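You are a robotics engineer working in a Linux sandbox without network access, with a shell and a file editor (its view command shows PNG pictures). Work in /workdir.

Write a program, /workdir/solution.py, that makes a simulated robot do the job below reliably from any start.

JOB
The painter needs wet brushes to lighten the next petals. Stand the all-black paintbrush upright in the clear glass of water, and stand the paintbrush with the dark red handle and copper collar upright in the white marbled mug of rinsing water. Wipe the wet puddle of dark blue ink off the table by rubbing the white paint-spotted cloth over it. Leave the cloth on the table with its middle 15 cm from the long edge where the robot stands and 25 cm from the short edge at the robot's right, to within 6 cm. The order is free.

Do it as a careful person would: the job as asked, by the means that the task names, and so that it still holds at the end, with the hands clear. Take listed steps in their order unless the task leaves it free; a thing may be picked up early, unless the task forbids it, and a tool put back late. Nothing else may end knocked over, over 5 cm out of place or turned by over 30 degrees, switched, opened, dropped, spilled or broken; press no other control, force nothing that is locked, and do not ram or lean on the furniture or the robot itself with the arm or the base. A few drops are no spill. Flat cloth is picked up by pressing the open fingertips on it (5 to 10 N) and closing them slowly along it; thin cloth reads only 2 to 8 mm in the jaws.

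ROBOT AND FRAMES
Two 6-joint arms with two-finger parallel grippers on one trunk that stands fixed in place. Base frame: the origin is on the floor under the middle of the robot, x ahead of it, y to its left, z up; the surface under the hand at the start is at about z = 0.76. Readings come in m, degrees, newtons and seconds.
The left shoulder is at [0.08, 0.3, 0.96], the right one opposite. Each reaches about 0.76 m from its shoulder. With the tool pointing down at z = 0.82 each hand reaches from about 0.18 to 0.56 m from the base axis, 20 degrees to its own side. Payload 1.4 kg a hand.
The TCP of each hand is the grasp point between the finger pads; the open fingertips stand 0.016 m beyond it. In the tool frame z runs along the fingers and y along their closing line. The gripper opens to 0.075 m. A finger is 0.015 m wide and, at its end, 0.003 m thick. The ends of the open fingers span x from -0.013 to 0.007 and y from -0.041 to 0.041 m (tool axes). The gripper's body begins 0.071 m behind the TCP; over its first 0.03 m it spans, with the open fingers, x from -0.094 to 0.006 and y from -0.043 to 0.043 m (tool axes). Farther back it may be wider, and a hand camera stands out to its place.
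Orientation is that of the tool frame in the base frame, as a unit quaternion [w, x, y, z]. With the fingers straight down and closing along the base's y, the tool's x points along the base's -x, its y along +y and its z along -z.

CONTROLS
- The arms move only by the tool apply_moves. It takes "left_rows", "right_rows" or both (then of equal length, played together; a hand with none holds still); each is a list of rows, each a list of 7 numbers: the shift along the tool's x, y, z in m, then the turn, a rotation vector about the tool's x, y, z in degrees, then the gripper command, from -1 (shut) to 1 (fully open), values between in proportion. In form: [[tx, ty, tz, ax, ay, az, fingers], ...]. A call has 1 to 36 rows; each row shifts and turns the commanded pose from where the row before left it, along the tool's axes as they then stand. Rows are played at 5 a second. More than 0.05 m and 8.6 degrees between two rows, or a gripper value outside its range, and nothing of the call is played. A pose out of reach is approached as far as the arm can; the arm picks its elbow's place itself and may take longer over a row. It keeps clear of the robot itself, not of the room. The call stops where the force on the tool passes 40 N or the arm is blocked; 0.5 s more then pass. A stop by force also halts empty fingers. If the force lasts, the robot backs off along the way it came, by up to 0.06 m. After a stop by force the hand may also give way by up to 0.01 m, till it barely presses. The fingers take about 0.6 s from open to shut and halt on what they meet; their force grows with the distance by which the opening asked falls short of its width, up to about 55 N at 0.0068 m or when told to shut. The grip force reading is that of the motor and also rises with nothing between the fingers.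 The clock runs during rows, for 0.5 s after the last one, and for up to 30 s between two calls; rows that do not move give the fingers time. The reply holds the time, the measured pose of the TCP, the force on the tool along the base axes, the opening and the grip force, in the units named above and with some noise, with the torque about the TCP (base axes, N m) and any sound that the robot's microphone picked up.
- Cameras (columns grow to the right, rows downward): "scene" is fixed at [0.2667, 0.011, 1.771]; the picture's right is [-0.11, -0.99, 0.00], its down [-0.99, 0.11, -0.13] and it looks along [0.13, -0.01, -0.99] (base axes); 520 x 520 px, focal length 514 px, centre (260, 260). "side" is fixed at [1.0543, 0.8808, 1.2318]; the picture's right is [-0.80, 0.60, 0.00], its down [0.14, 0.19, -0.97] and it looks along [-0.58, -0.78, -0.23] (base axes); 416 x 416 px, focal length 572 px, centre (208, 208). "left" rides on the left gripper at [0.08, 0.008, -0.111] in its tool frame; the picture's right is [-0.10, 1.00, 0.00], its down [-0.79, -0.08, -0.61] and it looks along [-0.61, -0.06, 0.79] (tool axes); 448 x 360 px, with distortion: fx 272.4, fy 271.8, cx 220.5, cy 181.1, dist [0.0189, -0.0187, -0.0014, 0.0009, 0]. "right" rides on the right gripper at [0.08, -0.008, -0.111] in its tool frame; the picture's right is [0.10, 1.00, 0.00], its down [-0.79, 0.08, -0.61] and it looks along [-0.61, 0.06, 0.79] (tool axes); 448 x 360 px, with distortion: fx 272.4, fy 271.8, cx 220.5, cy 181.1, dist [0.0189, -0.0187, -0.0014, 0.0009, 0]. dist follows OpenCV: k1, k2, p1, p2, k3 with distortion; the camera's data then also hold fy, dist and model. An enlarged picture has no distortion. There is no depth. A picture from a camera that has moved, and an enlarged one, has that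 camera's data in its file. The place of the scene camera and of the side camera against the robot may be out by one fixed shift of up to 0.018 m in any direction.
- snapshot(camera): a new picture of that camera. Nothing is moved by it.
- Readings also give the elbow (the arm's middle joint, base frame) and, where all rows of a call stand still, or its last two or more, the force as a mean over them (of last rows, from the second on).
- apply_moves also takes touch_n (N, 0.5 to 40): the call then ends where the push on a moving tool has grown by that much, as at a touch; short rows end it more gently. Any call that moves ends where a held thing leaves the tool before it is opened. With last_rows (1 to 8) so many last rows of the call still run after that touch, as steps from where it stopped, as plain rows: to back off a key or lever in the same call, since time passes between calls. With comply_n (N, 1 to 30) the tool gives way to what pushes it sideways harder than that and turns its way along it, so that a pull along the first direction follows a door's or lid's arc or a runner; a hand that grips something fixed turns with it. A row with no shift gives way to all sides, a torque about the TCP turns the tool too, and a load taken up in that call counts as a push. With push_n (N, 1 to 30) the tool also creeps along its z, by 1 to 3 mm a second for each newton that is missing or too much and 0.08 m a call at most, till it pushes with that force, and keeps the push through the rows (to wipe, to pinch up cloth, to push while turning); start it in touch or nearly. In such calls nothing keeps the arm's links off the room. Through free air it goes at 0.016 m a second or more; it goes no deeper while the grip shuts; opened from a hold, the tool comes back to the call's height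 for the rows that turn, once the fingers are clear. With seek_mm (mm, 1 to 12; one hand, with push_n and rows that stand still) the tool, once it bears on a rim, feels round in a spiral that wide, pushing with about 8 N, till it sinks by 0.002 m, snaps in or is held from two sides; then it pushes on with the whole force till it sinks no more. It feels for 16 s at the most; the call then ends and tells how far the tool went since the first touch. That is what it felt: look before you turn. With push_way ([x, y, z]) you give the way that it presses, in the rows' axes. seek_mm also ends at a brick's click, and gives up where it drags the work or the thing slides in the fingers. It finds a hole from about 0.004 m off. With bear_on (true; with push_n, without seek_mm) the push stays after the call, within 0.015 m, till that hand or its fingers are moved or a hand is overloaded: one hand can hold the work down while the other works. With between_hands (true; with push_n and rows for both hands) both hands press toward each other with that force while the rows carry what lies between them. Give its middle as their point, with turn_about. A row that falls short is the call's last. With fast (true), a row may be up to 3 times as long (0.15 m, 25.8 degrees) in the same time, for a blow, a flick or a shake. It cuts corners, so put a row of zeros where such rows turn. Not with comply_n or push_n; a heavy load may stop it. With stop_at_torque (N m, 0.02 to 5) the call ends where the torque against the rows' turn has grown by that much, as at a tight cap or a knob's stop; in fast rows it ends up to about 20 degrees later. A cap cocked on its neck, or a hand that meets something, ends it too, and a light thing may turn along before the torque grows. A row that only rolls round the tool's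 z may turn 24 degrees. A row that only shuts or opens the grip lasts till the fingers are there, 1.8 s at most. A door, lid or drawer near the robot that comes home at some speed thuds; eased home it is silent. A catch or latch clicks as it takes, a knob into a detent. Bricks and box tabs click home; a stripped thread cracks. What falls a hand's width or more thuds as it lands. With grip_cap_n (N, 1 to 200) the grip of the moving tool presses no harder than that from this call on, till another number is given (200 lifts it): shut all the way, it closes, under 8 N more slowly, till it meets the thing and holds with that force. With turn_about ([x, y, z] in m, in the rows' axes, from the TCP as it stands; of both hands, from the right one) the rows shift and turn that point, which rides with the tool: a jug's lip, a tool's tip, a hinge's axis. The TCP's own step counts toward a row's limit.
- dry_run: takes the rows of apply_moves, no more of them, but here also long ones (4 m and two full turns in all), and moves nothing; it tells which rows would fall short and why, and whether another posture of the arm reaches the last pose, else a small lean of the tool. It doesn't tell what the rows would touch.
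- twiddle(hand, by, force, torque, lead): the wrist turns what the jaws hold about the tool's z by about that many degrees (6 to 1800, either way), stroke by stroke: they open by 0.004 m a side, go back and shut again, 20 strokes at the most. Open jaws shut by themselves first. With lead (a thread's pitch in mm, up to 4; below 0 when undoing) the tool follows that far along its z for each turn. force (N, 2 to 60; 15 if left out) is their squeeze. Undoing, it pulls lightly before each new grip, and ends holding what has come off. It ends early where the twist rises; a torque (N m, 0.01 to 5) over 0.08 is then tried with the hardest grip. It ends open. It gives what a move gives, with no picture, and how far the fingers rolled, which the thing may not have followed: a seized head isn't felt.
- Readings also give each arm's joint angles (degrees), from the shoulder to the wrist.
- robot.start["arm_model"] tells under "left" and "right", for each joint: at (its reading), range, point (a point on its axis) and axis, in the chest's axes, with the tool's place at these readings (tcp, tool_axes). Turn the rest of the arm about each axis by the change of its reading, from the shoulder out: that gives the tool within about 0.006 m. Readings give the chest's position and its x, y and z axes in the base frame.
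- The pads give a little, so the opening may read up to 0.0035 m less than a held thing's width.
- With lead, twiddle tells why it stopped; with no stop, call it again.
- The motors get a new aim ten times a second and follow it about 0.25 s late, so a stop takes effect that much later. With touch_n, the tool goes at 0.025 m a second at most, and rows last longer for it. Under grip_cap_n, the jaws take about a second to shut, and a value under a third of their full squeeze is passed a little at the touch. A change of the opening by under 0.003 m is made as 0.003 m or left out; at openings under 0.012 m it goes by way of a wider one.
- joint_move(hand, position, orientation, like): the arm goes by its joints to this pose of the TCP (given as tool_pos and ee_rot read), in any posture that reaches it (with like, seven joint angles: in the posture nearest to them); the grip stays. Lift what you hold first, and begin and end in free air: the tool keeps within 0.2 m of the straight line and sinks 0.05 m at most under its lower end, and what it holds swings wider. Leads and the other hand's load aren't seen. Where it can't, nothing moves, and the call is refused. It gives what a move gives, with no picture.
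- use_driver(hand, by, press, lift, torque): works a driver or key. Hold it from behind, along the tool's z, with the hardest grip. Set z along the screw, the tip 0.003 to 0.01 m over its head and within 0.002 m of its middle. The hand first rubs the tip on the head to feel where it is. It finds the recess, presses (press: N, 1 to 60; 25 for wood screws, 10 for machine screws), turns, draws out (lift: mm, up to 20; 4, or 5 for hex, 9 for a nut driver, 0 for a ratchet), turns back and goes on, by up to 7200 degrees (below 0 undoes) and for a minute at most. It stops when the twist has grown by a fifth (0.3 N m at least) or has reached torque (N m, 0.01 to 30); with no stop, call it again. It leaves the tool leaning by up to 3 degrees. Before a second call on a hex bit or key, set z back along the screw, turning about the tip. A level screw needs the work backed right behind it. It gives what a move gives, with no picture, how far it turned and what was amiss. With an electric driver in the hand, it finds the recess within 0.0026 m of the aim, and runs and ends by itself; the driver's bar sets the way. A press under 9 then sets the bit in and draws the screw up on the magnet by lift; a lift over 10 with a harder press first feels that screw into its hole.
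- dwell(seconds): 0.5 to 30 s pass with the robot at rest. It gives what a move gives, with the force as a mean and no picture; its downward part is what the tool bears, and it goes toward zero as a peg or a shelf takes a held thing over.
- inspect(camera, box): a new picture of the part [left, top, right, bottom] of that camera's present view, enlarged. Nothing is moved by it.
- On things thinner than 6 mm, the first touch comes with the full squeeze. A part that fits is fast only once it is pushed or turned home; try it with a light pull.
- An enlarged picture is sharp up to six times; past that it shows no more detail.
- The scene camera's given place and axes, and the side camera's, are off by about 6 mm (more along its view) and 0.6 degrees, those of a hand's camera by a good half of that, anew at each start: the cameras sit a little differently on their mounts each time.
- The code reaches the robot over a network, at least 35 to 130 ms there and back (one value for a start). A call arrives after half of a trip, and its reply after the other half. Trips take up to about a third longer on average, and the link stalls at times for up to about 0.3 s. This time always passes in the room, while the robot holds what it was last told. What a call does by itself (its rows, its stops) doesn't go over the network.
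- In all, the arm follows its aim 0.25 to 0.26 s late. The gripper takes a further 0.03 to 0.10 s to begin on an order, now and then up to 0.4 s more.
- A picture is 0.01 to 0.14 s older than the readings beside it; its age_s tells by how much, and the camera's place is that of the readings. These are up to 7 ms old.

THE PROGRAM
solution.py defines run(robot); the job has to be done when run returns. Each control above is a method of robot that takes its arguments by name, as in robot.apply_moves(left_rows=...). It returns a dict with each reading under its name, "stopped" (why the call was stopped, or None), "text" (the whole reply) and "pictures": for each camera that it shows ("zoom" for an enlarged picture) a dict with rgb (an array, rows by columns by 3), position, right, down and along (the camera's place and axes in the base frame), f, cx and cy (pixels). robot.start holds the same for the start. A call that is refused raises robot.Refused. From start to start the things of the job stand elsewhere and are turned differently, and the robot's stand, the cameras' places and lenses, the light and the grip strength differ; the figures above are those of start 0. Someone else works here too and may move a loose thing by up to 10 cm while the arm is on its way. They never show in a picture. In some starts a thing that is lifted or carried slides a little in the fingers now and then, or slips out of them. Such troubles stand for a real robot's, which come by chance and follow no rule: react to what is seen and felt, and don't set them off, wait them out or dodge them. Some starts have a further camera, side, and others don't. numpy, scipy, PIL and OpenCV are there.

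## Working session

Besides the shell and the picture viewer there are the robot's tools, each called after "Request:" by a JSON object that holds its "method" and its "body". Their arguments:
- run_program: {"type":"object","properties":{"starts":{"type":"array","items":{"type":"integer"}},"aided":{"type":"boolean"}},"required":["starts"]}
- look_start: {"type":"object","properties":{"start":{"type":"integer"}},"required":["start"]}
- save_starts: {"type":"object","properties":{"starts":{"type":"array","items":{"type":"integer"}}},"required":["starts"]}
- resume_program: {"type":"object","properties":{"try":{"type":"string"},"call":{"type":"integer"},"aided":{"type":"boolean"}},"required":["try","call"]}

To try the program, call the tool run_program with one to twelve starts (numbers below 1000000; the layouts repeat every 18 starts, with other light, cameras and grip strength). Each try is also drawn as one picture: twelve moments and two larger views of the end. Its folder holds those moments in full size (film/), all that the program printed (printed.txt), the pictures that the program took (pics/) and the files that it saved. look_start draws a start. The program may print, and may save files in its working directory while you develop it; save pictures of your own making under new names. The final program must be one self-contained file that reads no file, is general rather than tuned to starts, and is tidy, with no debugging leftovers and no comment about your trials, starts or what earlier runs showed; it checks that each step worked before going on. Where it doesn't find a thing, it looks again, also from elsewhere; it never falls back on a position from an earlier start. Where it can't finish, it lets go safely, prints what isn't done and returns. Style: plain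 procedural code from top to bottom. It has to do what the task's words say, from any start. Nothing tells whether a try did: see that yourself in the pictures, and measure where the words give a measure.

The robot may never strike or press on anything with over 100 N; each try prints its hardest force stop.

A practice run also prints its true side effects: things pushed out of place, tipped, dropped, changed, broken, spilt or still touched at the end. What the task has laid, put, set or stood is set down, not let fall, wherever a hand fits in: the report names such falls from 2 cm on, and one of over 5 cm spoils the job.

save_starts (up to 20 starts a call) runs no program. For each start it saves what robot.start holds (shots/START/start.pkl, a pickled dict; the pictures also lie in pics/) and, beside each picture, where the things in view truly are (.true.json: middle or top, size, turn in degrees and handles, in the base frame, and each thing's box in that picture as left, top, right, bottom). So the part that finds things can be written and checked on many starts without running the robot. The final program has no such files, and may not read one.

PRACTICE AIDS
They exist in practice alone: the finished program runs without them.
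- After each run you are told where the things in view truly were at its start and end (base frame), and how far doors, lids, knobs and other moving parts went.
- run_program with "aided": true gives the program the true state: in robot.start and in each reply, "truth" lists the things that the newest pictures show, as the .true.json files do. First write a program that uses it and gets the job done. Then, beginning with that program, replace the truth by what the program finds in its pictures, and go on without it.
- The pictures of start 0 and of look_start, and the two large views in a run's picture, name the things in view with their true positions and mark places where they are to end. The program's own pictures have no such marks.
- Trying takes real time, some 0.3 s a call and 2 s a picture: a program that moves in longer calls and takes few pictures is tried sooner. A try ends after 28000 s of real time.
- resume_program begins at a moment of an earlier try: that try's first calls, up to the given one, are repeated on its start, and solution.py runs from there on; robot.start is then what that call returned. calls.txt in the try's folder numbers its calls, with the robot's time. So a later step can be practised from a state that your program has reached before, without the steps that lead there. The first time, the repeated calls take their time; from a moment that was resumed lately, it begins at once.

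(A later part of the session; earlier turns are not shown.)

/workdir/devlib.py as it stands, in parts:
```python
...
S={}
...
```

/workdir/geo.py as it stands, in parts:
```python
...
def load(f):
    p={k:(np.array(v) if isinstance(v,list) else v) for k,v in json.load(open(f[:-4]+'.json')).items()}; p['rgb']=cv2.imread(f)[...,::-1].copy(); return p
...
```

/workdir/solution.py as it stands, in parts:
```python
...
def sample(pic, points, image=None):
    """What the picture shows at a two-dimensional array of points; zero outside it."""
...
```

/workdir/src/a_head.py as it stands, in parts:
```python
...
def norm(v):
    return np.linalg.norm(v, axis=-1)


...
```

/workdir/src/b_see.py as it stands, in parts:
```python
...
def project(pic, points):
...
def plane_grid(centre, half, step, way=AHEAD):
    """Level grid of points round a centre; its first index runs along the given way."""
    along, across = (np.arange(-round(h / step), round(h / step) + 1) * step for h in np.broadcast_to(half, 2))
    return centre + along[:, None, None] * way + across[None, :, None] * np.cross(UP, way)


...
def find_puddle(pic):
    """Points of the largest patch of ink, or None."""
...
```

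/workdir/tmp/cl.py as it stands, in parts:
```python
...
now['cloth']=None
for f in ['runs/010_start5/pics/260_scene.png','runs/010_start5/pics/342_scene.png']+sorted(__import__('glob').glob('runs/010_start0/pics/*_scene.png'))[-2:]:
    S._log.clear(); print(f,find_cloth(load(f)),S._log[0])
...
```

View /workdir/runs/029_start999983/film.png

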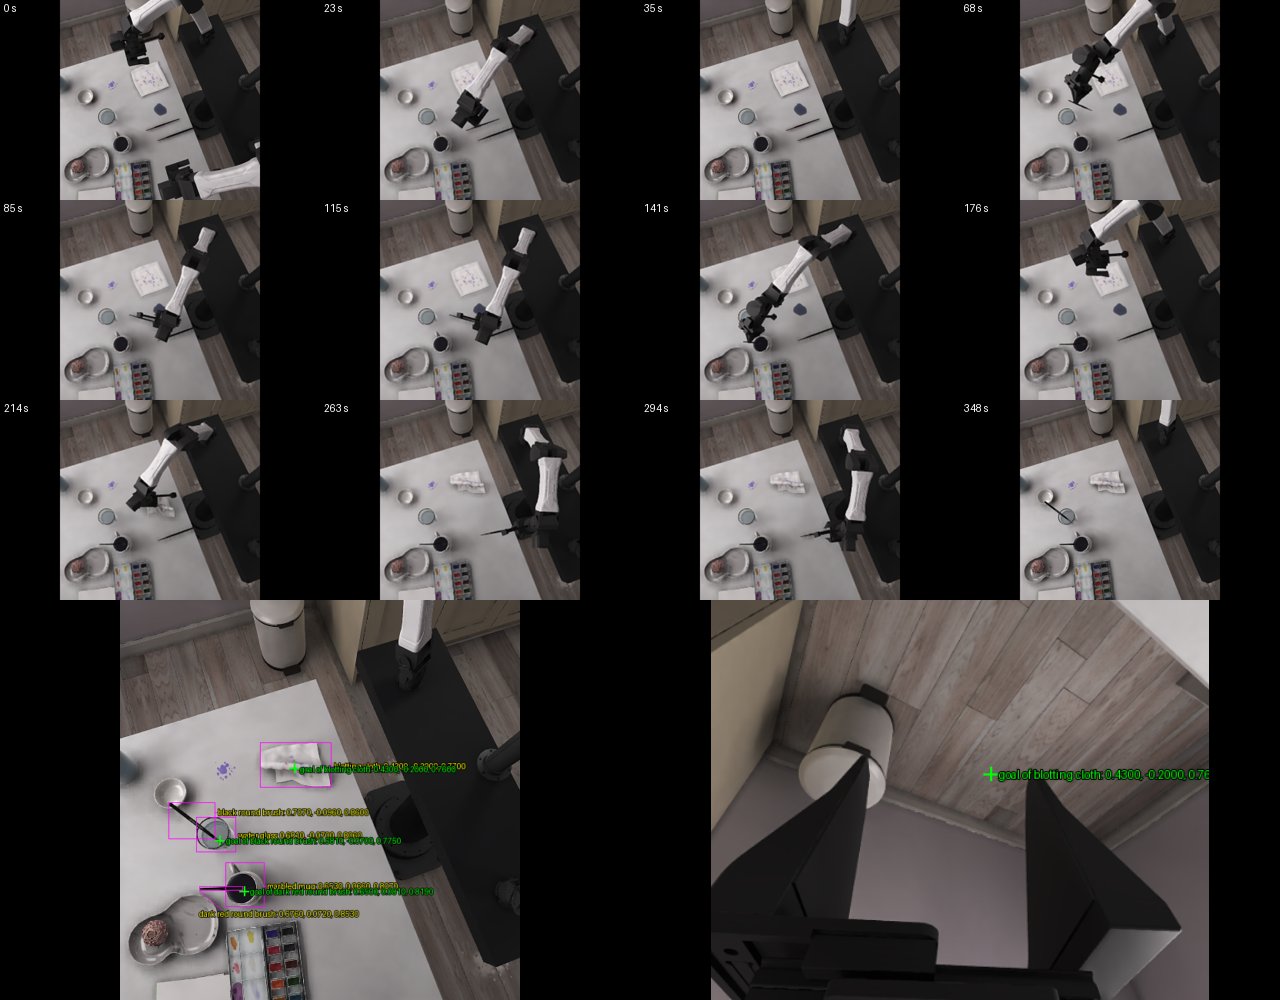

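```bash
cd /workdir && cp solution.py tmp/final_v2.py && rm -rf src_v2 && cp -r src src_v2 && python3 -c "
import random
random.seed(5)
print([18*random.randrange(6000,55000)+r for r in random.sample(range(18),18)])"
```

```text
[123470, 970535, 363654, 589477, 437695, 322788, 567399, 296272, 192867, 271694, 836929, 836387, 632752, 257468, 263993, 110094, 114273, 355072]
```

Request:
{"method": "run_program", "body": {"starts": [123470,970535,363654,589477,437695,322788,567399,296272,192867]}}

```text
start 123470: the program ran to its end; ended at 227 s after 137 calls; force stops 0; side effects: none; picture: runs/030_start123470/film.png
truly, at the start (base frame, m): black round brush middle [0.326, 0.12, 0.764], turned -90.0 degrees; water glass middle [0.594, -0.149, 0.806], turned -28.0 degrees; dark red round brush middle [0.371, 0.05, 0.764], turned -90.0 degrees; marbled mug middle [0.602, -0.007, 0.807], turned -104.0 degrees; blotting cloth middle [0.363, -0.222, 0.763], its own corners [[0.271, -0.143, 0.763], [0.284, -0.31, 0.763], [0.45, -0.299, 0.766], [0.438, -0.133, 0.763]], 100% lying open; white table top [0.725, 0.3, 0.76], turned -90.0 degrees; burnt sienna paint pan middle [0.551, 0.288, 0.766], turned -101.0 degrees; blue grey paint pan middle [0.544, 0.25, 0.766], turned -101.0 degrees; sap green paint pan middle [0.558, 0.326, 0.766], turned -101.0 degrees; lamp black paint pan middle [0.537, 0.212, 0.766], turned -101.0 degrees; folding palette middle [0.574, 0.303, 0.766], turned -101.0 degrees; turquoise paint pan middle [0.566, 0.364, 0.766], turned -101.0 degrees; brush tuft middle [0.426, 0.12, 0.764], turned to -0.0 degrees (shut 0.0, open 75.0); scarlet paint pan middle [0.59, 0.281, 0.766], turned -101.0 degrees; rose paint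 pan middle [0.582, 0.243, 0.766], turned -101.0 degrees; orange paint pan middle [0.597, 0.319, 0.766], turned -101.0 degrees
truly, at the end (base frame, m): black round brush middle [0.593, -0.185, 0.859], turned 87.0 degrees; water glass middle [0.594, -0.149, 0.806], turned -28.0 degrees; dark red round brush middle [0.628, 0.026, 0.853], turned 122.0 degrees; marbled mug middle [0.602, -0.007, 0.807], turned -104.0 degrees; blotting cloth middle [0.374, -0.196, 0.768], its own corners [[0.283, -0.216, 0.768], [0.305, -0.268, 0.763], [0.469, -0.244, 0.766], [0.392, -0.109, 0.763]], 72% lying open; white table top [0.725, 0.3, 0.76], turned -90.0 degrees; eraser middle [0.58, 0.57, 0.766], turned -20.0 degrees
truly, parts that move: brush tuft turns from 0 (shut) to 75 (open) degrees: -0 at the start, -0 to -0 on the way, -0 at the end; brush tuft turns from 0 (shut) to 75 (open) degrees: 0 at the start, 0 to 0 on the way, 0 at the end; brush tuft turns from 0 (shut) to 75 (open) degrees: -0 at the start, -0 to -0 on the way, -0 at the end; brush tuft turns from 0 (shut) to 75 (open) degrees: 0 at the start, 0 to 0 on the way, 0 at the end; brush tuft turns from 0 (shut) to 75 (open) degrees: -0 at the start, -0 to -0 on the way, -0 at the end; brush tuft turns from 0 (shut) to 75 (open) degrees: 0 at the start, 0 to 0 on the way, 0 at the end; brush tuft turns from 0 (shut) to 75 (open) degrees: 0 at the start, 0 to 0 on the way, 0 at the end; brush tuft turns from 0 (shut) to 75 (open) degrees: 0 at the start, 0 to 0 on the way, 0 at the end

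start 970535: the program ran to its end; ended at 237 s after 123 calls; force stops 0; side effects: none; picture: runs/030_start970535/film.png
truly, at the start (base frame, m): black round brush middle [0.376, 0.12, 0.764], turned -90.0 degrees; water glass middle [0.681, -0.07, 0.806], turned -84.0 degrees; dark red round brush middle [0.421, 0.05, 0.764], turned -90.0 degrees; marbled mug middle [0.653, 0.066, 0.807], turned -79.0 degrees; blotting cloth middle [0.413, -0.222, 0.763], its own corners [[0.321, -0.143, 0.763], [0.334, -0.31, 0.763], [0.5, -0.299, 0.766], [0.488, -0.133, 0.763]], 100% lying open; white table top [0.775, 0.3, 0.76], turned -90.0 degrees; brush tuft middle [0.476, 0.12, 0.764], turned to -0.0 degrees (shut 0.0, open 75.0); blue grey paint pan middle [0.594, 0.25, 0.766], turned -101.0 degrees; burnt sienna paint pan middle [0.601, 0.288, 0.766], turned -101.0 degrees; lamp black paint pan middle [0.587, 0.212, 0.766], turned -101.0 degrees; sap green paint pan middle [0.608, 0.326, 0.766], turned -101.0 degrees; turquoise paint pan middle [0.616, 0.364, 0.766], turned -101.0 degrees; folding palette middle [0.624, 0.303, 0.766], turned -101.0 degrees; rose paint pan middle [0.632, 0.243, 0.766], turned -101.0 degrees; scarlet paint pan middle [0.64, 0.281, 0.766], turned -101.0 degrees; ultramarine paint pan middle [0.623, 0.401, 0.766], turned -101.0 degrees
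truly, at the end (base frame, m): black round brush middle [0.703, -0.099, 0.859], turned 109.0 degrees; water glass middle [0.681, -0.07, 0.806], turned -84.0 degrees; dark red round brush middle [0.65, 0.109, 0.853], turned 17.0 degrees; marbled mug middle [0.653, 0.066, 0.807], turned -79.0 degrees; blotting cloth middle [0.421, -0.211, 0.768], its own corners [[0.327, -0.138, 0.766], [0.351, -0.293, 0.763], [0.514, -0.277, 0.765], [0.476, -0.127, 0.763]], 88% lying open; white table top [0.775, 0.3, 0.76], turned -90.0 degrees
truly, parts that move: brush tuft turns from 0 (shut) to 75 (open) degrees: -0 at the start, -0 to -0 on the way, -0 at the end; brush tuft turns from 0 (shut) to 75 (open) degrees: 0 at the start, 0 to 0 on the way, 0 at the end; brush tuft turns from 0 (shut) to 75 (open) degrees: -0 at the start, -0 to -0 on the way, -0 at the end; brush tuft turns from 0 (shut) to 75 (open) degrees: 0 at the start, 0 to 0 on the way, 0 at the end; brush tuft turns from 0 (shut) to 75 (open) degrees: 0 at the start, 0 to 0 on the way, 0 at the end; brush tuft turns from 0 (shut) to 75 (open) degrees: -0 at the start, -0 to -0 on the way, -0 at the end; brush tuft turns from 0 (shut) to 75 (open) degrees: -0 at the start, -0 to -0 on the way, -0 at the end; brush tuft turns from 0 (shut) to 75 (open) degrees: 0.1 at the start, 0.1 to 0.1 on the way, 0.1 at the end

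start 363654: the program ran to its end; ended at 255 s after 140 calls; force stops 0; side effects: none; picture: runs/030_start363654/film.png
truly, at the start (base frame, m): black round brush middle [0.326, 0.07, 0.764], turned -90.0 degrees; water glass middle [0.592, -0.152, 0.806], turned -117.0 degrees; dark red round brush middle [0.371, 0.0, 0.764], turned -90.0 degrees; marbled mug middle [0.533, 0.047, 0.807], turned -2.0 degrees; blotting cloth middle [0.363, -0.272, 0.763], its own corners [[0.271, -0.193, 0.763], [0.284, -0.36, 0.763], [0.45, -0.349, 0.766], [0.438, -0.183, 0.763]], 100% lying open; white table top [0.725, 0.25, 0.76], turned -90.0 degrees; sap green paint pan middle [0.558, 0.276, 0.766], turned -101.0 degrees; burnt sienna paint pan middle [0.551, 0.238, 0.766], turned -101.0 degrees; turquoise paint pan middle [0.566, 0.314, 0.766], turned -101.0 degrees; blue grey paint pan middle [0.544, 0.2, 0.766], turned -101.0 degrees; ultramarine paint pan middle [0.573, 0.351, 0.766], turned -101.0 degrees; folding palette middle [0.574, 0.253, 0.766], turned -101.0 degrees; lamp black paint pan middle [0.537, 0.162, 0.766], turned -101.0 degrees; orange paint pan middle [0.597, 0.269, 0.766], turned -101.0 degrees; scarlet paint pan middle [0.59, 0.231, 0.766], turned -101.0 degrees; yellow ochre paint pan middle [0.604, 0.306, 0.766], turned -101.0 degrees
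truly, at the end (base frame, m): black round brush middle [0.597, -0.188, 0.859], turned 163.0 degrees; water glass middle [0.592, -0.152, 0.806], turned -117.0 degrees; dark red round brush middle [0.544, 0.057, 0.853], turned 127.0 degrees; marbled mug middle [0.533, 0.047, 0.807], turned -2.0 degrees; blotting cloth middle [0.371, -0.249, 0.766], its own corners [[0.288, -0.171, 0.763], [0.301, -0.336, 0.763], [0.465, -0.314, 0.766], [0.427, -0.158, 0.763]], 92% lying open; white table top [0.725, 0.25, 0.76], turned -90.0 degrees; eraser middle [0.58, 0.52, 0.766], turned -20.0 degrees
truly, parts that move: brush tuft turns from 0 (shut) to 75 (open) degrees: -0 at the start, -4.5 to 68.4 on the way, -4.5 at the end; brush tuft turns from 0 (shut) to 75 (open) degrees: 0 at the start, 0 to 0 on the way, 0 at the end; brush tuft turns from 0 (shut) to 75 (open) degrees: -0 at the start, -0 to -0 on the way, -0 at the end; brush tuft turns from 0 (shut) to 75 (open) degrees: 0.1 at the start, 0.1 to 0.1 on the way, 0.1 at the end; brush tuft turns from 0 (shut) to 75 (open) degrees: 0.1 at the start, 0.1 to 0.1 on the way, 0.1 at the end; brush tuft turns from 0 (shut) to 75 (open) degrees: 0.1 at the start, 0.1 to 0.1 on the way, 0.1 at the end; brush tuft turns from 0 (shut) to 75 (open) degrees: -0 at the start, -0 to -0 on the way, -0 at the end; brush tuft turns from 0 (shut) to 75 (open) degrees: -0 at the start, -0 to -0 on the way, -0 at the end

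start 589477: the program ran to its end; ended at 250 s after 135 calls; force stops 0; side effects: none; picture: runs/030_start589477/film.png
truly, at the start (base frame, m): black round brush middle [0.326, 0.07, 0.764], turned -90.0 degrees; water glass middle [0.678, -0.09, 0.806], turned -148.0 degrees; dark red round brush middle [0.371, 0.0, 0.764], turned -90.0 degrees; marbled mug middle [0.531, 0.046, 0.807], turned 86.0 degrees; blotting cloth middle [0.363, -0.272, 0.763], its own corners [[0.271, -0.193, 0.763], [0.284, -0.36, 0.763], [0.45, -0.349, 0.766], [0.438, -0.183, 0.763]], 100% lying open; white table top [0.725, 0.25, 0.76], turned -90.0 degrees; sap green paint pan middle [0.558, 0.276, 0.766], turned -101.0 degrees; burnt sienna paint pan middle [0.551, 0.238, 0.766], turned -101.0 degrees; turquoise paint pan middle [0.566, 0.314, 0.766], turned -101.0 degrees; blue grey paint pan middle [0.544, 0.2, 0.766], turned -101.0 degrees; ultramarine paint pan middle [0.573, 0.351, 0.766], turned -101.0 degrees; folding palette middle [0.574, 0.253, 0.766], turned -101.0 degrees; lamp black paint pan middle [0.537, 0.162, 0.766], turned -101.0 degrees; orange paint pan middle [0.597, 0.269, 0.766], turned -101.0 degrees; scarlet paint pan middle [0.59, 0.231, 0.766], turned -101.0 degrees; yellow ochre paint pan middle [0.604, 0.306, 0.766], turned -101.0 degrees
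truly, at the end (base frame, m): black round brush middle [0.658, -0.121, 0.859], turned 76.0 degrees; water glass middle [0.678, -0.09, 0.806], turned -148.0 degrees; dark red round brush middle [0.553, 0.045, 0.853], turned 126.0 degrees; marbled mug middle [0.531, 0.046, 0.807], turned 86.0 degrees; blotting cloth middle [0.377, -0.25, 0.771], its own corners [[0.315, -0.155, 0.767], [0.318, -0.317, 0.763], [0.452, -0.332, 0.766], [0.424, -0.177, 0.763]], 66% lying open; white table top [0.725, 0.25, 0.76], turned -90.0 degrees; eraser middle [0.58, 0.52, 0.766], turned -20.0 degrees; graphite pencil middle [0.59, 0.595, 0.764], turned 4.0 degrees
truly, parts that move: brush tuft turns from 0 (shut) to 75 (open) degrees: 0 at the start, 0 to 0 on the way, 0 at the end; brush tuft turns from 0 (shut) to 75 (open) degrees: -0 at the start, -0 to -0 on the way, -0 at the end; brush tuft turns from 0 (shut) to 75 (open) degrees: 0.1 at the start, 0.1 to 0.1 on the way, 0.1 at the end; brush tuft turns from 0 (shut) to 75 (open) degrees: 0.1 at the start, 0.1 to 0.1 on the way, 0.1 at the end; brush tuft turns from 0 (shut) to 75 (open) degrees: -0 at the start, -0 to -0 on the way, -0 at the end; brush tuft turns from 0 (shut) to 75 (open) degrees: -0 at the start, -0.1 to -0 on the way, -0.1 at the end; palette lid turns from 0 (shut) to 180 (open) degrees: 180 at the start, 180 to 180 on the way, 180 at the end; brush tuft turns from 0 (shut) to 75 (open) degrees: -0 at the start, -0 to -0 on the way, -0 at the end

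start 437695: the program ran to its end; ended at 240 s after 131 calls; force stops 0; side effects: none; picture: runs/030_start437695/film.png
truly, at the start (base frame, m): black round brush middle [0.326, 0.17, 0.764], turned -90.0 degrees; water glass middle [0.681, -0.044, 0.806], turned 174.0 degrees; dark red round brush middle [0.371, 0.1, 0.764], turned -90.0 degrees; marbled mug middle [0.554, 0.052, 0.807], turned 10.0 degrees; blotting cloth middle [0.363, -0.172, 0.763], its own corners [[0.271, -0.093, 0.763], [0.284, -0.26, 0.763], [0.45, -0.249, 0.766], [0.438, -0.083, 0.763]], 100% lying open; white table top [0.725, 0.35, 0.76], turned -90.0 degrees; brush tuft middle [0.426, 0.17, 0.764], turned to -0.0 degrees (shut 0.0, open 75.0); lamp black paint pan middle [0.537, 0.262, 0.766], turned -101.0 degrees; blue grey paint pan middle [0.544, 0.3, 0.766], turned -101.0 degrees; burnt sienna paint pan middle [0.551, 0.338, 0.766], turned -101.0 degrees; sap green paint pan middle [0.558, 0.376, 0.766], turned -101.0 degrees; violet paint pan middle [0.575, 0.255, 0.766], turned -101.0 degrees; rose paint pan middle [0.582, 0.293, 0.766], turned -101.0 degrees; folding palette middle [0.574, 0.353, 0.766], turned -101.0 degrees; scarlet paint pan middle [0.59, 0.331, 0.766], turned -101.0 degrees; orange paint pan middle [0.597, 0.369, 0.766], turned -101.0 degrees
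truly, at the end (base frame, m): black round brush middle [0.717, -0.048, 0.859], turned 83.0 degrees; water glass middle [0.681, -0.044, 0.806], turned 174.0 degrees; dark red round brush middle [0.553, 0.073, 0.853], turned 158.0 degrees; marbled mug middle [0.554, 0.052, 0.807], turned 10.0 degrees; blotting cloth middle [0.376, -0.148, 0.767], its own corners [[0.286, -0.07, 0.763], [0.317, -0.231, 0.764], [0.47, -0.215, 0.765], [0.403, -0.071, 0.763]], 81% lying open; white table top [0.725, 0.35, 0.76], turned -90.0 degrees; eraser middle [0.58, 0.62, 0.766], turned -20.0 degrees; ultramarine paint pan middle [0.573, 0.451, 0.766], turned -101.0 degrees; turquoise paint pan middle [0.566, 0.414, 0.766], turned -101.0 degrees
truly, parts that move: brush tuft turns from 0 (shut) to 75 (open) degrees: -0 at the start, -0 to 6 on the way, 6 at the end; brush tuft turns from 0 (shut) to 75 (open) degrees: 0 at the start, 0 to 0 on the way, 0 at the end; brush tuft turns from 0 (shut) to 75 (open) degrees: -0 at the start, -0 to -0 on the way, -0 at the end; brush tuft turns from 0 (shut) to 75 (open) degrees: 0 at the start, 0 to 0 on the way, 0 at the end; brush tuft turns from 0 (shut) to 75 (open) degrees: -0 at the start, -0 to -0 on the way, -0 at the end; brush tuft turns from 0 (shut) to 75 (open) degrees: 0 at the start, 0 to 0 on the way, 0 at the end; brush tuft turns from 0 (shut) to 75 (open) degrees: 0 at the start, 0 to 0 on the way, 0 at the end; brush tuft turns from 0 (shut) to 75 (open) degrees: 0 at the start, 0 to 0 on the way, 0 at the end

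start 322788: the program ran to its end; ended at 257 s after 136 calls; force stops 0; side effects: none; picture: runs/030_start322788/film.png
truly, at the start (base frame, m): black round brush middle [0.326, 0.12, 0.764], turned -90.0 degrees; water glass middle [0.58, -0.154, 0.806], turned -123.0 degrees; dark red round brush middle [0.371, 0.05, 0.764], turned -90.0 degrees; marbled mug middle [0.542, 0.077, 0.807], turned -21.0 degrees; blotting cloth middle [0.363, -0.222, 0.763], its own corners [[0.271, -0.143, 0.763], [0.284, -0.31, 0.763], [0.45, -0.299, 0.766], [0.438, -0.133, 0.763]], 100% lying open; burnt sienna paint pan middle [0.551, 0.288, 0.766], turned -101.0 degrees; blue grey paint pan middle [0.544, 0.25, 0.766], turned -101.0 degrees; sap green paint pan middle [0.558, 0.326, 0.766], turned -101.0 degrees; lamp black paint pan middle [0.537, 0.212, 0.766], turned -101.0 degrees; folding palette middle [0.574, 0.303, 0.766], turned -101.0 degrees; turquoise paint pan middle [0.566, 0.364, 0.766], turned -101.0 degrees; brush tuft middle [0.426, 0.12, 0.764], turned to -0.0 degrees (shut 0.0, open 75.0); scarlet paint pan middle [0.59, 0.281, 0.766], turned -101.0 degrees; rose paint pan middle [0.582, 0.243, 0.766], turned -101.0 degrees; orange paint pan middle [0.597, 0.319, 0.766], turned -101.0 degrees; violet paint pan middle [0.575, 0.205, 0.766], turned -101.0 degrees
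truly, at the end (base frame, m): black round brush middle [0.616, -0.158, 0.859], turned -131.0 degrees; water glass middle [0.58, -0.154, 0.806], turned -123.0 degrees; dark red round brush middle [0.55, 0.099, 0.853], turned 105.0 degrees; marbled mug middle [0.542, 0.077, 0.807], turned -21.0 degrees; blotting cloth middle [0.38, -0.197, 0.765], its own corners [[0.287, -0.119, 0.763], [0.309, -0.283, 0.763], [0.473, -0.267, 0.766], [0.435, -0.11, 0.763]], 96% lying open; eraser middle [0.58, 0.57, 0.766], turned -20.0 degrees
truly, parts that move: brush tuft turns from 0 (shut) to 75 (open) degrees: -0 at the start, -0 to -0 on the way, -0 at the end; brush tuft turns from 0 (shut) to 75 (open) degrees: 0 at the start, 0 to 0 on the way, 0 at the end; brush tuft turns from 0 (shut) to 75 (open) degrees: -0 at the start, -0 to -0 on the way, -0 at the end; brush tuft turns from 0 (shut) to 75 (open) degrees: 0.1 at the start, 0.1 to 0.1 on the way, 0.1 at the end; brush tuft turns from 0 (shut) to 75 (open) degrees: 0.1 at the start, 0.1 to 0.1 on the way, 0.1 at the end; brush tuft turns from 0 (shut) to 75 (open) degrees: -0 at the start, -0 to -0 on the way, -0 at the end; palette lid turns from 0 (shut) to 180 (open) degrees: 180 at the start, 180 to 180 on the way, 180 at the end; brush tuft turns from 0 (shut) to 75 (open) degrees: -0 at the start, -0 to -0 on the way, -0 at the end

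start 567399: the program ran to its end; ended at 248 s after 131 calls; force stops 0; side effects: none; picture: runs/030_start567399/film.png
truly, at the start (base frame, m): black round brush middle [0.326, 0.07, 0.764], turned -90.0 degrees; water glass middle [0.596, -0.202, 0.806], turned 173.0 degrees; dark red round brush middle [0.371, 0.0, 0.764], turned -90.0 degrees; marbled mug middle [0.654, -0.082, 0.807], turned -172.0 degrees; blotting cloth middle [0.363, -0.272, 0.763], its own corners [[0.271, -0.193, 0.763], [0.284, -0.36, 0.763], [0.45, -0.349, 0.766], [0.438, -0.183, 0.763]], 100% lying open; white table top [0.725, 0.25, 0.76], turned -90.0 degrees; sap green paint pan middle [0.558, 0.276, 0.766], turned -101.0 degrees; burnt sienna paint pan middle [0.551, 0.238, 0.766], turned -101.0 degrees; turquoise paint pan middle [0.566, 0.314, 0.766], turned -101.0 degrees; blue grey paint pan middle [0.544, 0.2, 0.766], turned -101.0 degrees; ultramarine paint pan middle [0.573, 0.351, 0.766], turned -101.0 degrees; folding palette middle [0.574, 0.253, 0.766], turned -101.0 degrees; lamp black paint pan middle [0.537, 0.162, 0.766], turned -101.0 degrees; orange paint pan middle [0.597, 0.269, 0.766], turned -101.0 degrees; scarlet paint pan middle [0.59, 0.231, 0.766], turned -101.0 degrees; yellow ochre paint pan middle [0.604, 0.306, 0.766], turned -101.0 degrees
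truly, at the end (base frame, m): black round brush middle [0.618, -0.231, 0.858], turned 63.0 degrees; water glass middle [0.596, -0.202, 0.806], turned 173.0 degrees; dark red round brush middle [0.697, -0.087, 0.852], turned 96.0 degrees; marbled mug middle [0.654, -0.082, 0.807], turned -172.0 degrees; blotting cloth middle [0.372, -0.248, 0.769], its own corners [[0.275, -0.243, 0.769], [0.299, -0.309, 0.763], [0.462, -0.303, 0.767], [0.389, -0.177, 0.763]], 64% lying open; white table top [0.725, 0.25, 0.76], turned -90.0 degrees; eraser middle [0.58, 0.52, 0.766], turned -20.0 degrees
truly, parts that move: brush tuft turns from 0 (shut) to 75 (open) degrees: -0 at the start, -0 to -0 on the way, -0 at the end; brush tuft turns from 0 (shut) to 75 (open) degrees: 0 at the start, 0 to 0 on the way, 0 at the end; brush tuft turns from 0 (shut) to 75 (open) degrees: -0 at the start, -0 to -0 on the way, -0 at the end; brush tuft turns from 0 (shut) to 75 (open) degrees: 0 at the start, 0 to 0 on the way, 0 at the end; brush tuft turns from 0 (shut) to 75 (open) degrees: -0 at the start, -0 to -0 on the way, -0 at the end; brush tuft turns from 0 (shut) to 75 (open) degrees: -0 at the start, -0 to -0 on the way, -0 at the end; brush tuft turns from 0 (shut) to 75 (open) degrees: 0 at the start, 0 to 0 on the way, 0 at the end; brush tuft turns from 0 (shut) to 75 (open) degrees: -0 at the start, -0 to -0 on the way, -0 at the end

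start 296272: the program ran to its end; ended at 261 s after 130 calls; force stops 0; side effects: none; picture: runs/030_start296272/film.png
truly, at the start (base frame, m): black round brush middle [0.376, 0.12, 0.764], turned -90.0 degrees; water glass middle [0.565, -0.204, 0.806], turned -152.0 degrees; dark red round brush middle [0.421, 0.05, 0.764], turned -90.0 degrees; marbled mug middle [0.73, -0.052, 0.807], turned -33.0 degrees; blotting cloth middle [0.413, -0.222, 0.763], its own corners [[0.321, -0.143, 0.763], [0.334, -0.31, 0.763], [0.5, -0.299, 0.766], [0.488, -0.133, 0.763]], 100% lying open; white table top [0.775, 0.3, 0.76], turned -90.0 degrees; brush tuft middle [0.476, 0.12, 0.764], turned to -0.0 degrees (shut 0.0, open 75.0); blue grey paint pan middle [0.594, 0.25, 0.766], turned -101.0 degrees; burnt sienna paint pan middle [0.601, 0.288, 0.766], turned -101.0 degrees; lamp black paint pan middle [0.587, 0.212, 0.766], turned -101.0 degrees; sap green paint pan middle [0.608, 0.326, 0.766], turned -101.0 degrees; turquoise paint pan middle [0.616, 0.364, 0.766], turned -101.0 degrees; folding palette middle [0.624, 0.303, 0.766], turned -101.0 degrees; rose paint pan middle [0.632, 0.243, 0.766], turned -101.0 degrees; scarlet paint pan middle [0.64, 0.281, 0.766], turned -101.0 degrees; ultramarine paint pan middle [0.623, 0.401, 0.766], turned -101.0 degrees
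truly, at the end (base frame, m): black round brush middle [0.591, -0.23, 0.859], turned 61.0 degrees; water glass middle [0.565, -0.204, 0.806], turned -152.0 degrees; dark red round brush middle [0.72, -0.016, 0.854], turned 133.0 degrees; marbled mug middle [0.73, -0.052, 0.807], turned -33.0 degrees; blotting cloth middle [0.431, -0.198, 0.765], its own corners [[0.376, -0.102, 0.763], [0.34, -0.266, 0.763], [0.506, -0.282, 0.766], [0.495, -0.117, 0.763]], 91% lying open; white table top [0.775, 0.3, 0.76], turned -90.0 degrees
truly, parts that move: brush tuft turns from 0 (shut) to 75 (open) degrees: -0 at the start, -5.3 to -0 on the way, -0.1 at the end; brush tuft turns from 0 (shut) to 75 (open) degrees: 0 at the start, 0 to 0 on the way, 0 at the end; brush tuft turns from 0 (shut) to 75 (open) degrees: -0 at the start, -0 to -0 on the way, -0 at the end; brush tuft turns from 0 (shut) to 75 (open) degrees: 0 at the start, 0 to 0 on the way, 0 at the end; brush tuft turns from 0 (shut) to 75 (open) degrees: 0 at the start, 0 to 0 on the way, 0 at the end; brush tuft turns from 0 (shut) to 75 (open) degrees: -0 at the start, -0 to -0 on the way, -0 at the end; brush tuft turns from 0 (shut) to 75 (open) degrees: 0 at the start, 0 to 0 on the way, 0 at the end; brush tuft turns from 0 (shut) to 75 (open) degrees: 0.1 at the start, 0.1 to 0.1 on the way, 0.1 at the end

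start 192867: the program ran to its end; ended at 235 s after 130 calls; force stops 0; side effects: none; picture: runs/030_start192867/film.png
truly, at the start (base frame, m): black round brush middle [0.276, 0.07, 0.764], turned -90.0 degrees; water glass middle [0.523, -0.243, 0.806], turned 90.0 degrees; dark red round brush middle [0.321, 0.0, 0.764], turned -90.0 degrees; marbled mug middle [0.483, 0.067, 0.807], turned -173.0 degrees; blotting cloth middle [0.313, -0.272, 0.763], its own corners [[0.221, -0.193, 0.763], [0.234, -0.36, 0.763], [0.4, -0.349, 0.766], [0.388, -0.183, 0.763]], 100% lying open; white table top [0.675, 0.25, 0.76], turned -90.0 degrees; sap green paint pan middle [0.508, 0.276, 0.766], turned -101.0 degrees; turquoise paint pan middle [0.516, 0.314, 0.766], turned -101.0 degrees; burnt sienna paint pan middle [0.501, 0.238, 0.766], turned -101.0 degrees; ultramarine paint pan middle [0.523, 0.351, 0.766], turned -101.0 degrees; folding palette middle [0.524, 0.253, 0.766], turned -101.0 degrees; blue grey paint pan middle [0.494, 0.2, 0.766], turned -101.0 degrees; orange paint pan middle [0.547, 0.269, 0.766], turned -101.0 degrees; yellow ochre paint pan middle [0.554, 0.306, 0.766], turned -101.0 degrees; scarlet paint pan middle [0.54, 0.231, 0.766], turned -101.0 degrees; lamp black paint pan middle [0.487, 0.162, 0.766], turned -101.0 degrees
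truly, at the end (base frame, m): black round brush middle [0.551, -0.22, 0.858], turned 136.0 degrees; water glass middle [0.523, -0.243, 0.806], turned 90.0 degrees; dark red round brush middle [0.524, 0.083, 0.853], turned 152.0 degrees; marbled mug middle [0.483, 0.067, 0.807], turned -173.0 degrees; blotting cloth middle [0.327, -0.235, 0.771], its own corners [[0.23, -0.202, 0.763], [0.26, -0.309, 0.763], [0.421, -0.275, 0.766], [0.369, -0.156, 0.763]], 69% lying open; white table top [0.675, 0.25, 0.76], turned -90.0 degrees; eraser middle [0.53, 0.52, 0.766], turned -20.0 degrees; ultramarine paint pan middle [0.523, 0.351, 0.766], turned -101.0 degrees
truly, parts that move: brush tuft turns from 0 (shut) to 75 (open) degrees: 0 at the start, 0 to 0 on the way, 0 at the end; brush tuft turns from 0 (shut) to 75 (open) degrees: -0 at the start, -0 to -0 on the way, -0 at the end; brush tuft turns from 0 (shut) to 75 (open) degrees: 0 at the start, 0 to 0 on the way, 0 at the end; brush tuft turns from 0 (shut) to 75 (open) degrees: 0 at the start, 0 to 0 on the way, 0 at the end; brush tuft turns from 0 (shut) to 75 (open) degrees: -0 at the start, -0 to -0 on the way, -0 at the end; brush tuft turns from 0 (shut) to 75 (open) degrees: -0 at the start, -0 to -0 on the way, -0 at the end; palette lid turns from 0 (shut) to 180 (open) degrees: 180 at the start, 180 to 180 on the way, 180 at the end; brush tuft turns from 0 (shut) to 75 (open) degrees: -0 at the start, -0 to -0 on the way, -0 at the end
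```

```bash
cd /workdir && cat > tmp/endcheck.py <<'E'
import sys,glob; sys.path.insert(0,'.')
import numpy as np, cv2
import importlib.util
spec=importlib.util.spec_from_file_location('S','tmp/final_v2.py'); S=importlib.util.module_from_spec(spec); spec.loader.exec_module(S)
from geo import load
tiles=[]
for d in sorted(glob.glob(f'runs/{sys.argv[1]}_*')):
    sc=sorted(glob.glob(d+'/pics/*_scene.png'))
    a,b=load(sc[1]),load(sc[-1])
    pud=S.find_puddle(a); m=pud.mean(0)
    zooms=[load(f) for f in sorted(glob.glob(d+'/pics/*_zoom.png')) if f>sc[-1]]
    z=min(zooms,key=lambda p:np.linalg.norm(S.project(p,m)-np.array(p['rgb'].shape[:2])/2))
    g=S.plane_grid(m,0.085,0.001); w=S.plane_grid(m+[0.16,-0.04,0],(0.29,0.29),0.0017)
    v=lambda p,g:S.sample(p,g)[::-1,::-1].clip(0,255).astype(np.uint8)
    left=np.vstack([v(a,g),v(z,g)]); right=cv2.resize(v(b,w),(342,342))
    t=np.ascontiguousarray(np.hstack([left,right,np.zeros((342,6,3),np.uint8)])); cv2.putText(t,d.split('start')[1],(3,14),0,0.5,(255,0,0),1); tiles.append(t)
    print(d,repr(open(d+'/printed.txt').read()[:200]))
while len(tiles)%3: tiles.append(0*tiles[0])
cv2.imwrite('tmp/end.png',np.vstack([np.hstack(tiles[i:i+3]) for i in range(0,len(tiles),3)])[...,::-1])
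E
python3 tmp/endcheck.py 030
```

```text
runs/030_start123470 ''
runs/030_start192867 ''
runs/030_start296272 ''
runs/030_start322788 ''
runs/030_start363654 ''
runs/030_start437695 ''
runs/030_start567399 ''
runs/030_start589477 ''
runs/030_start970535 ''
```

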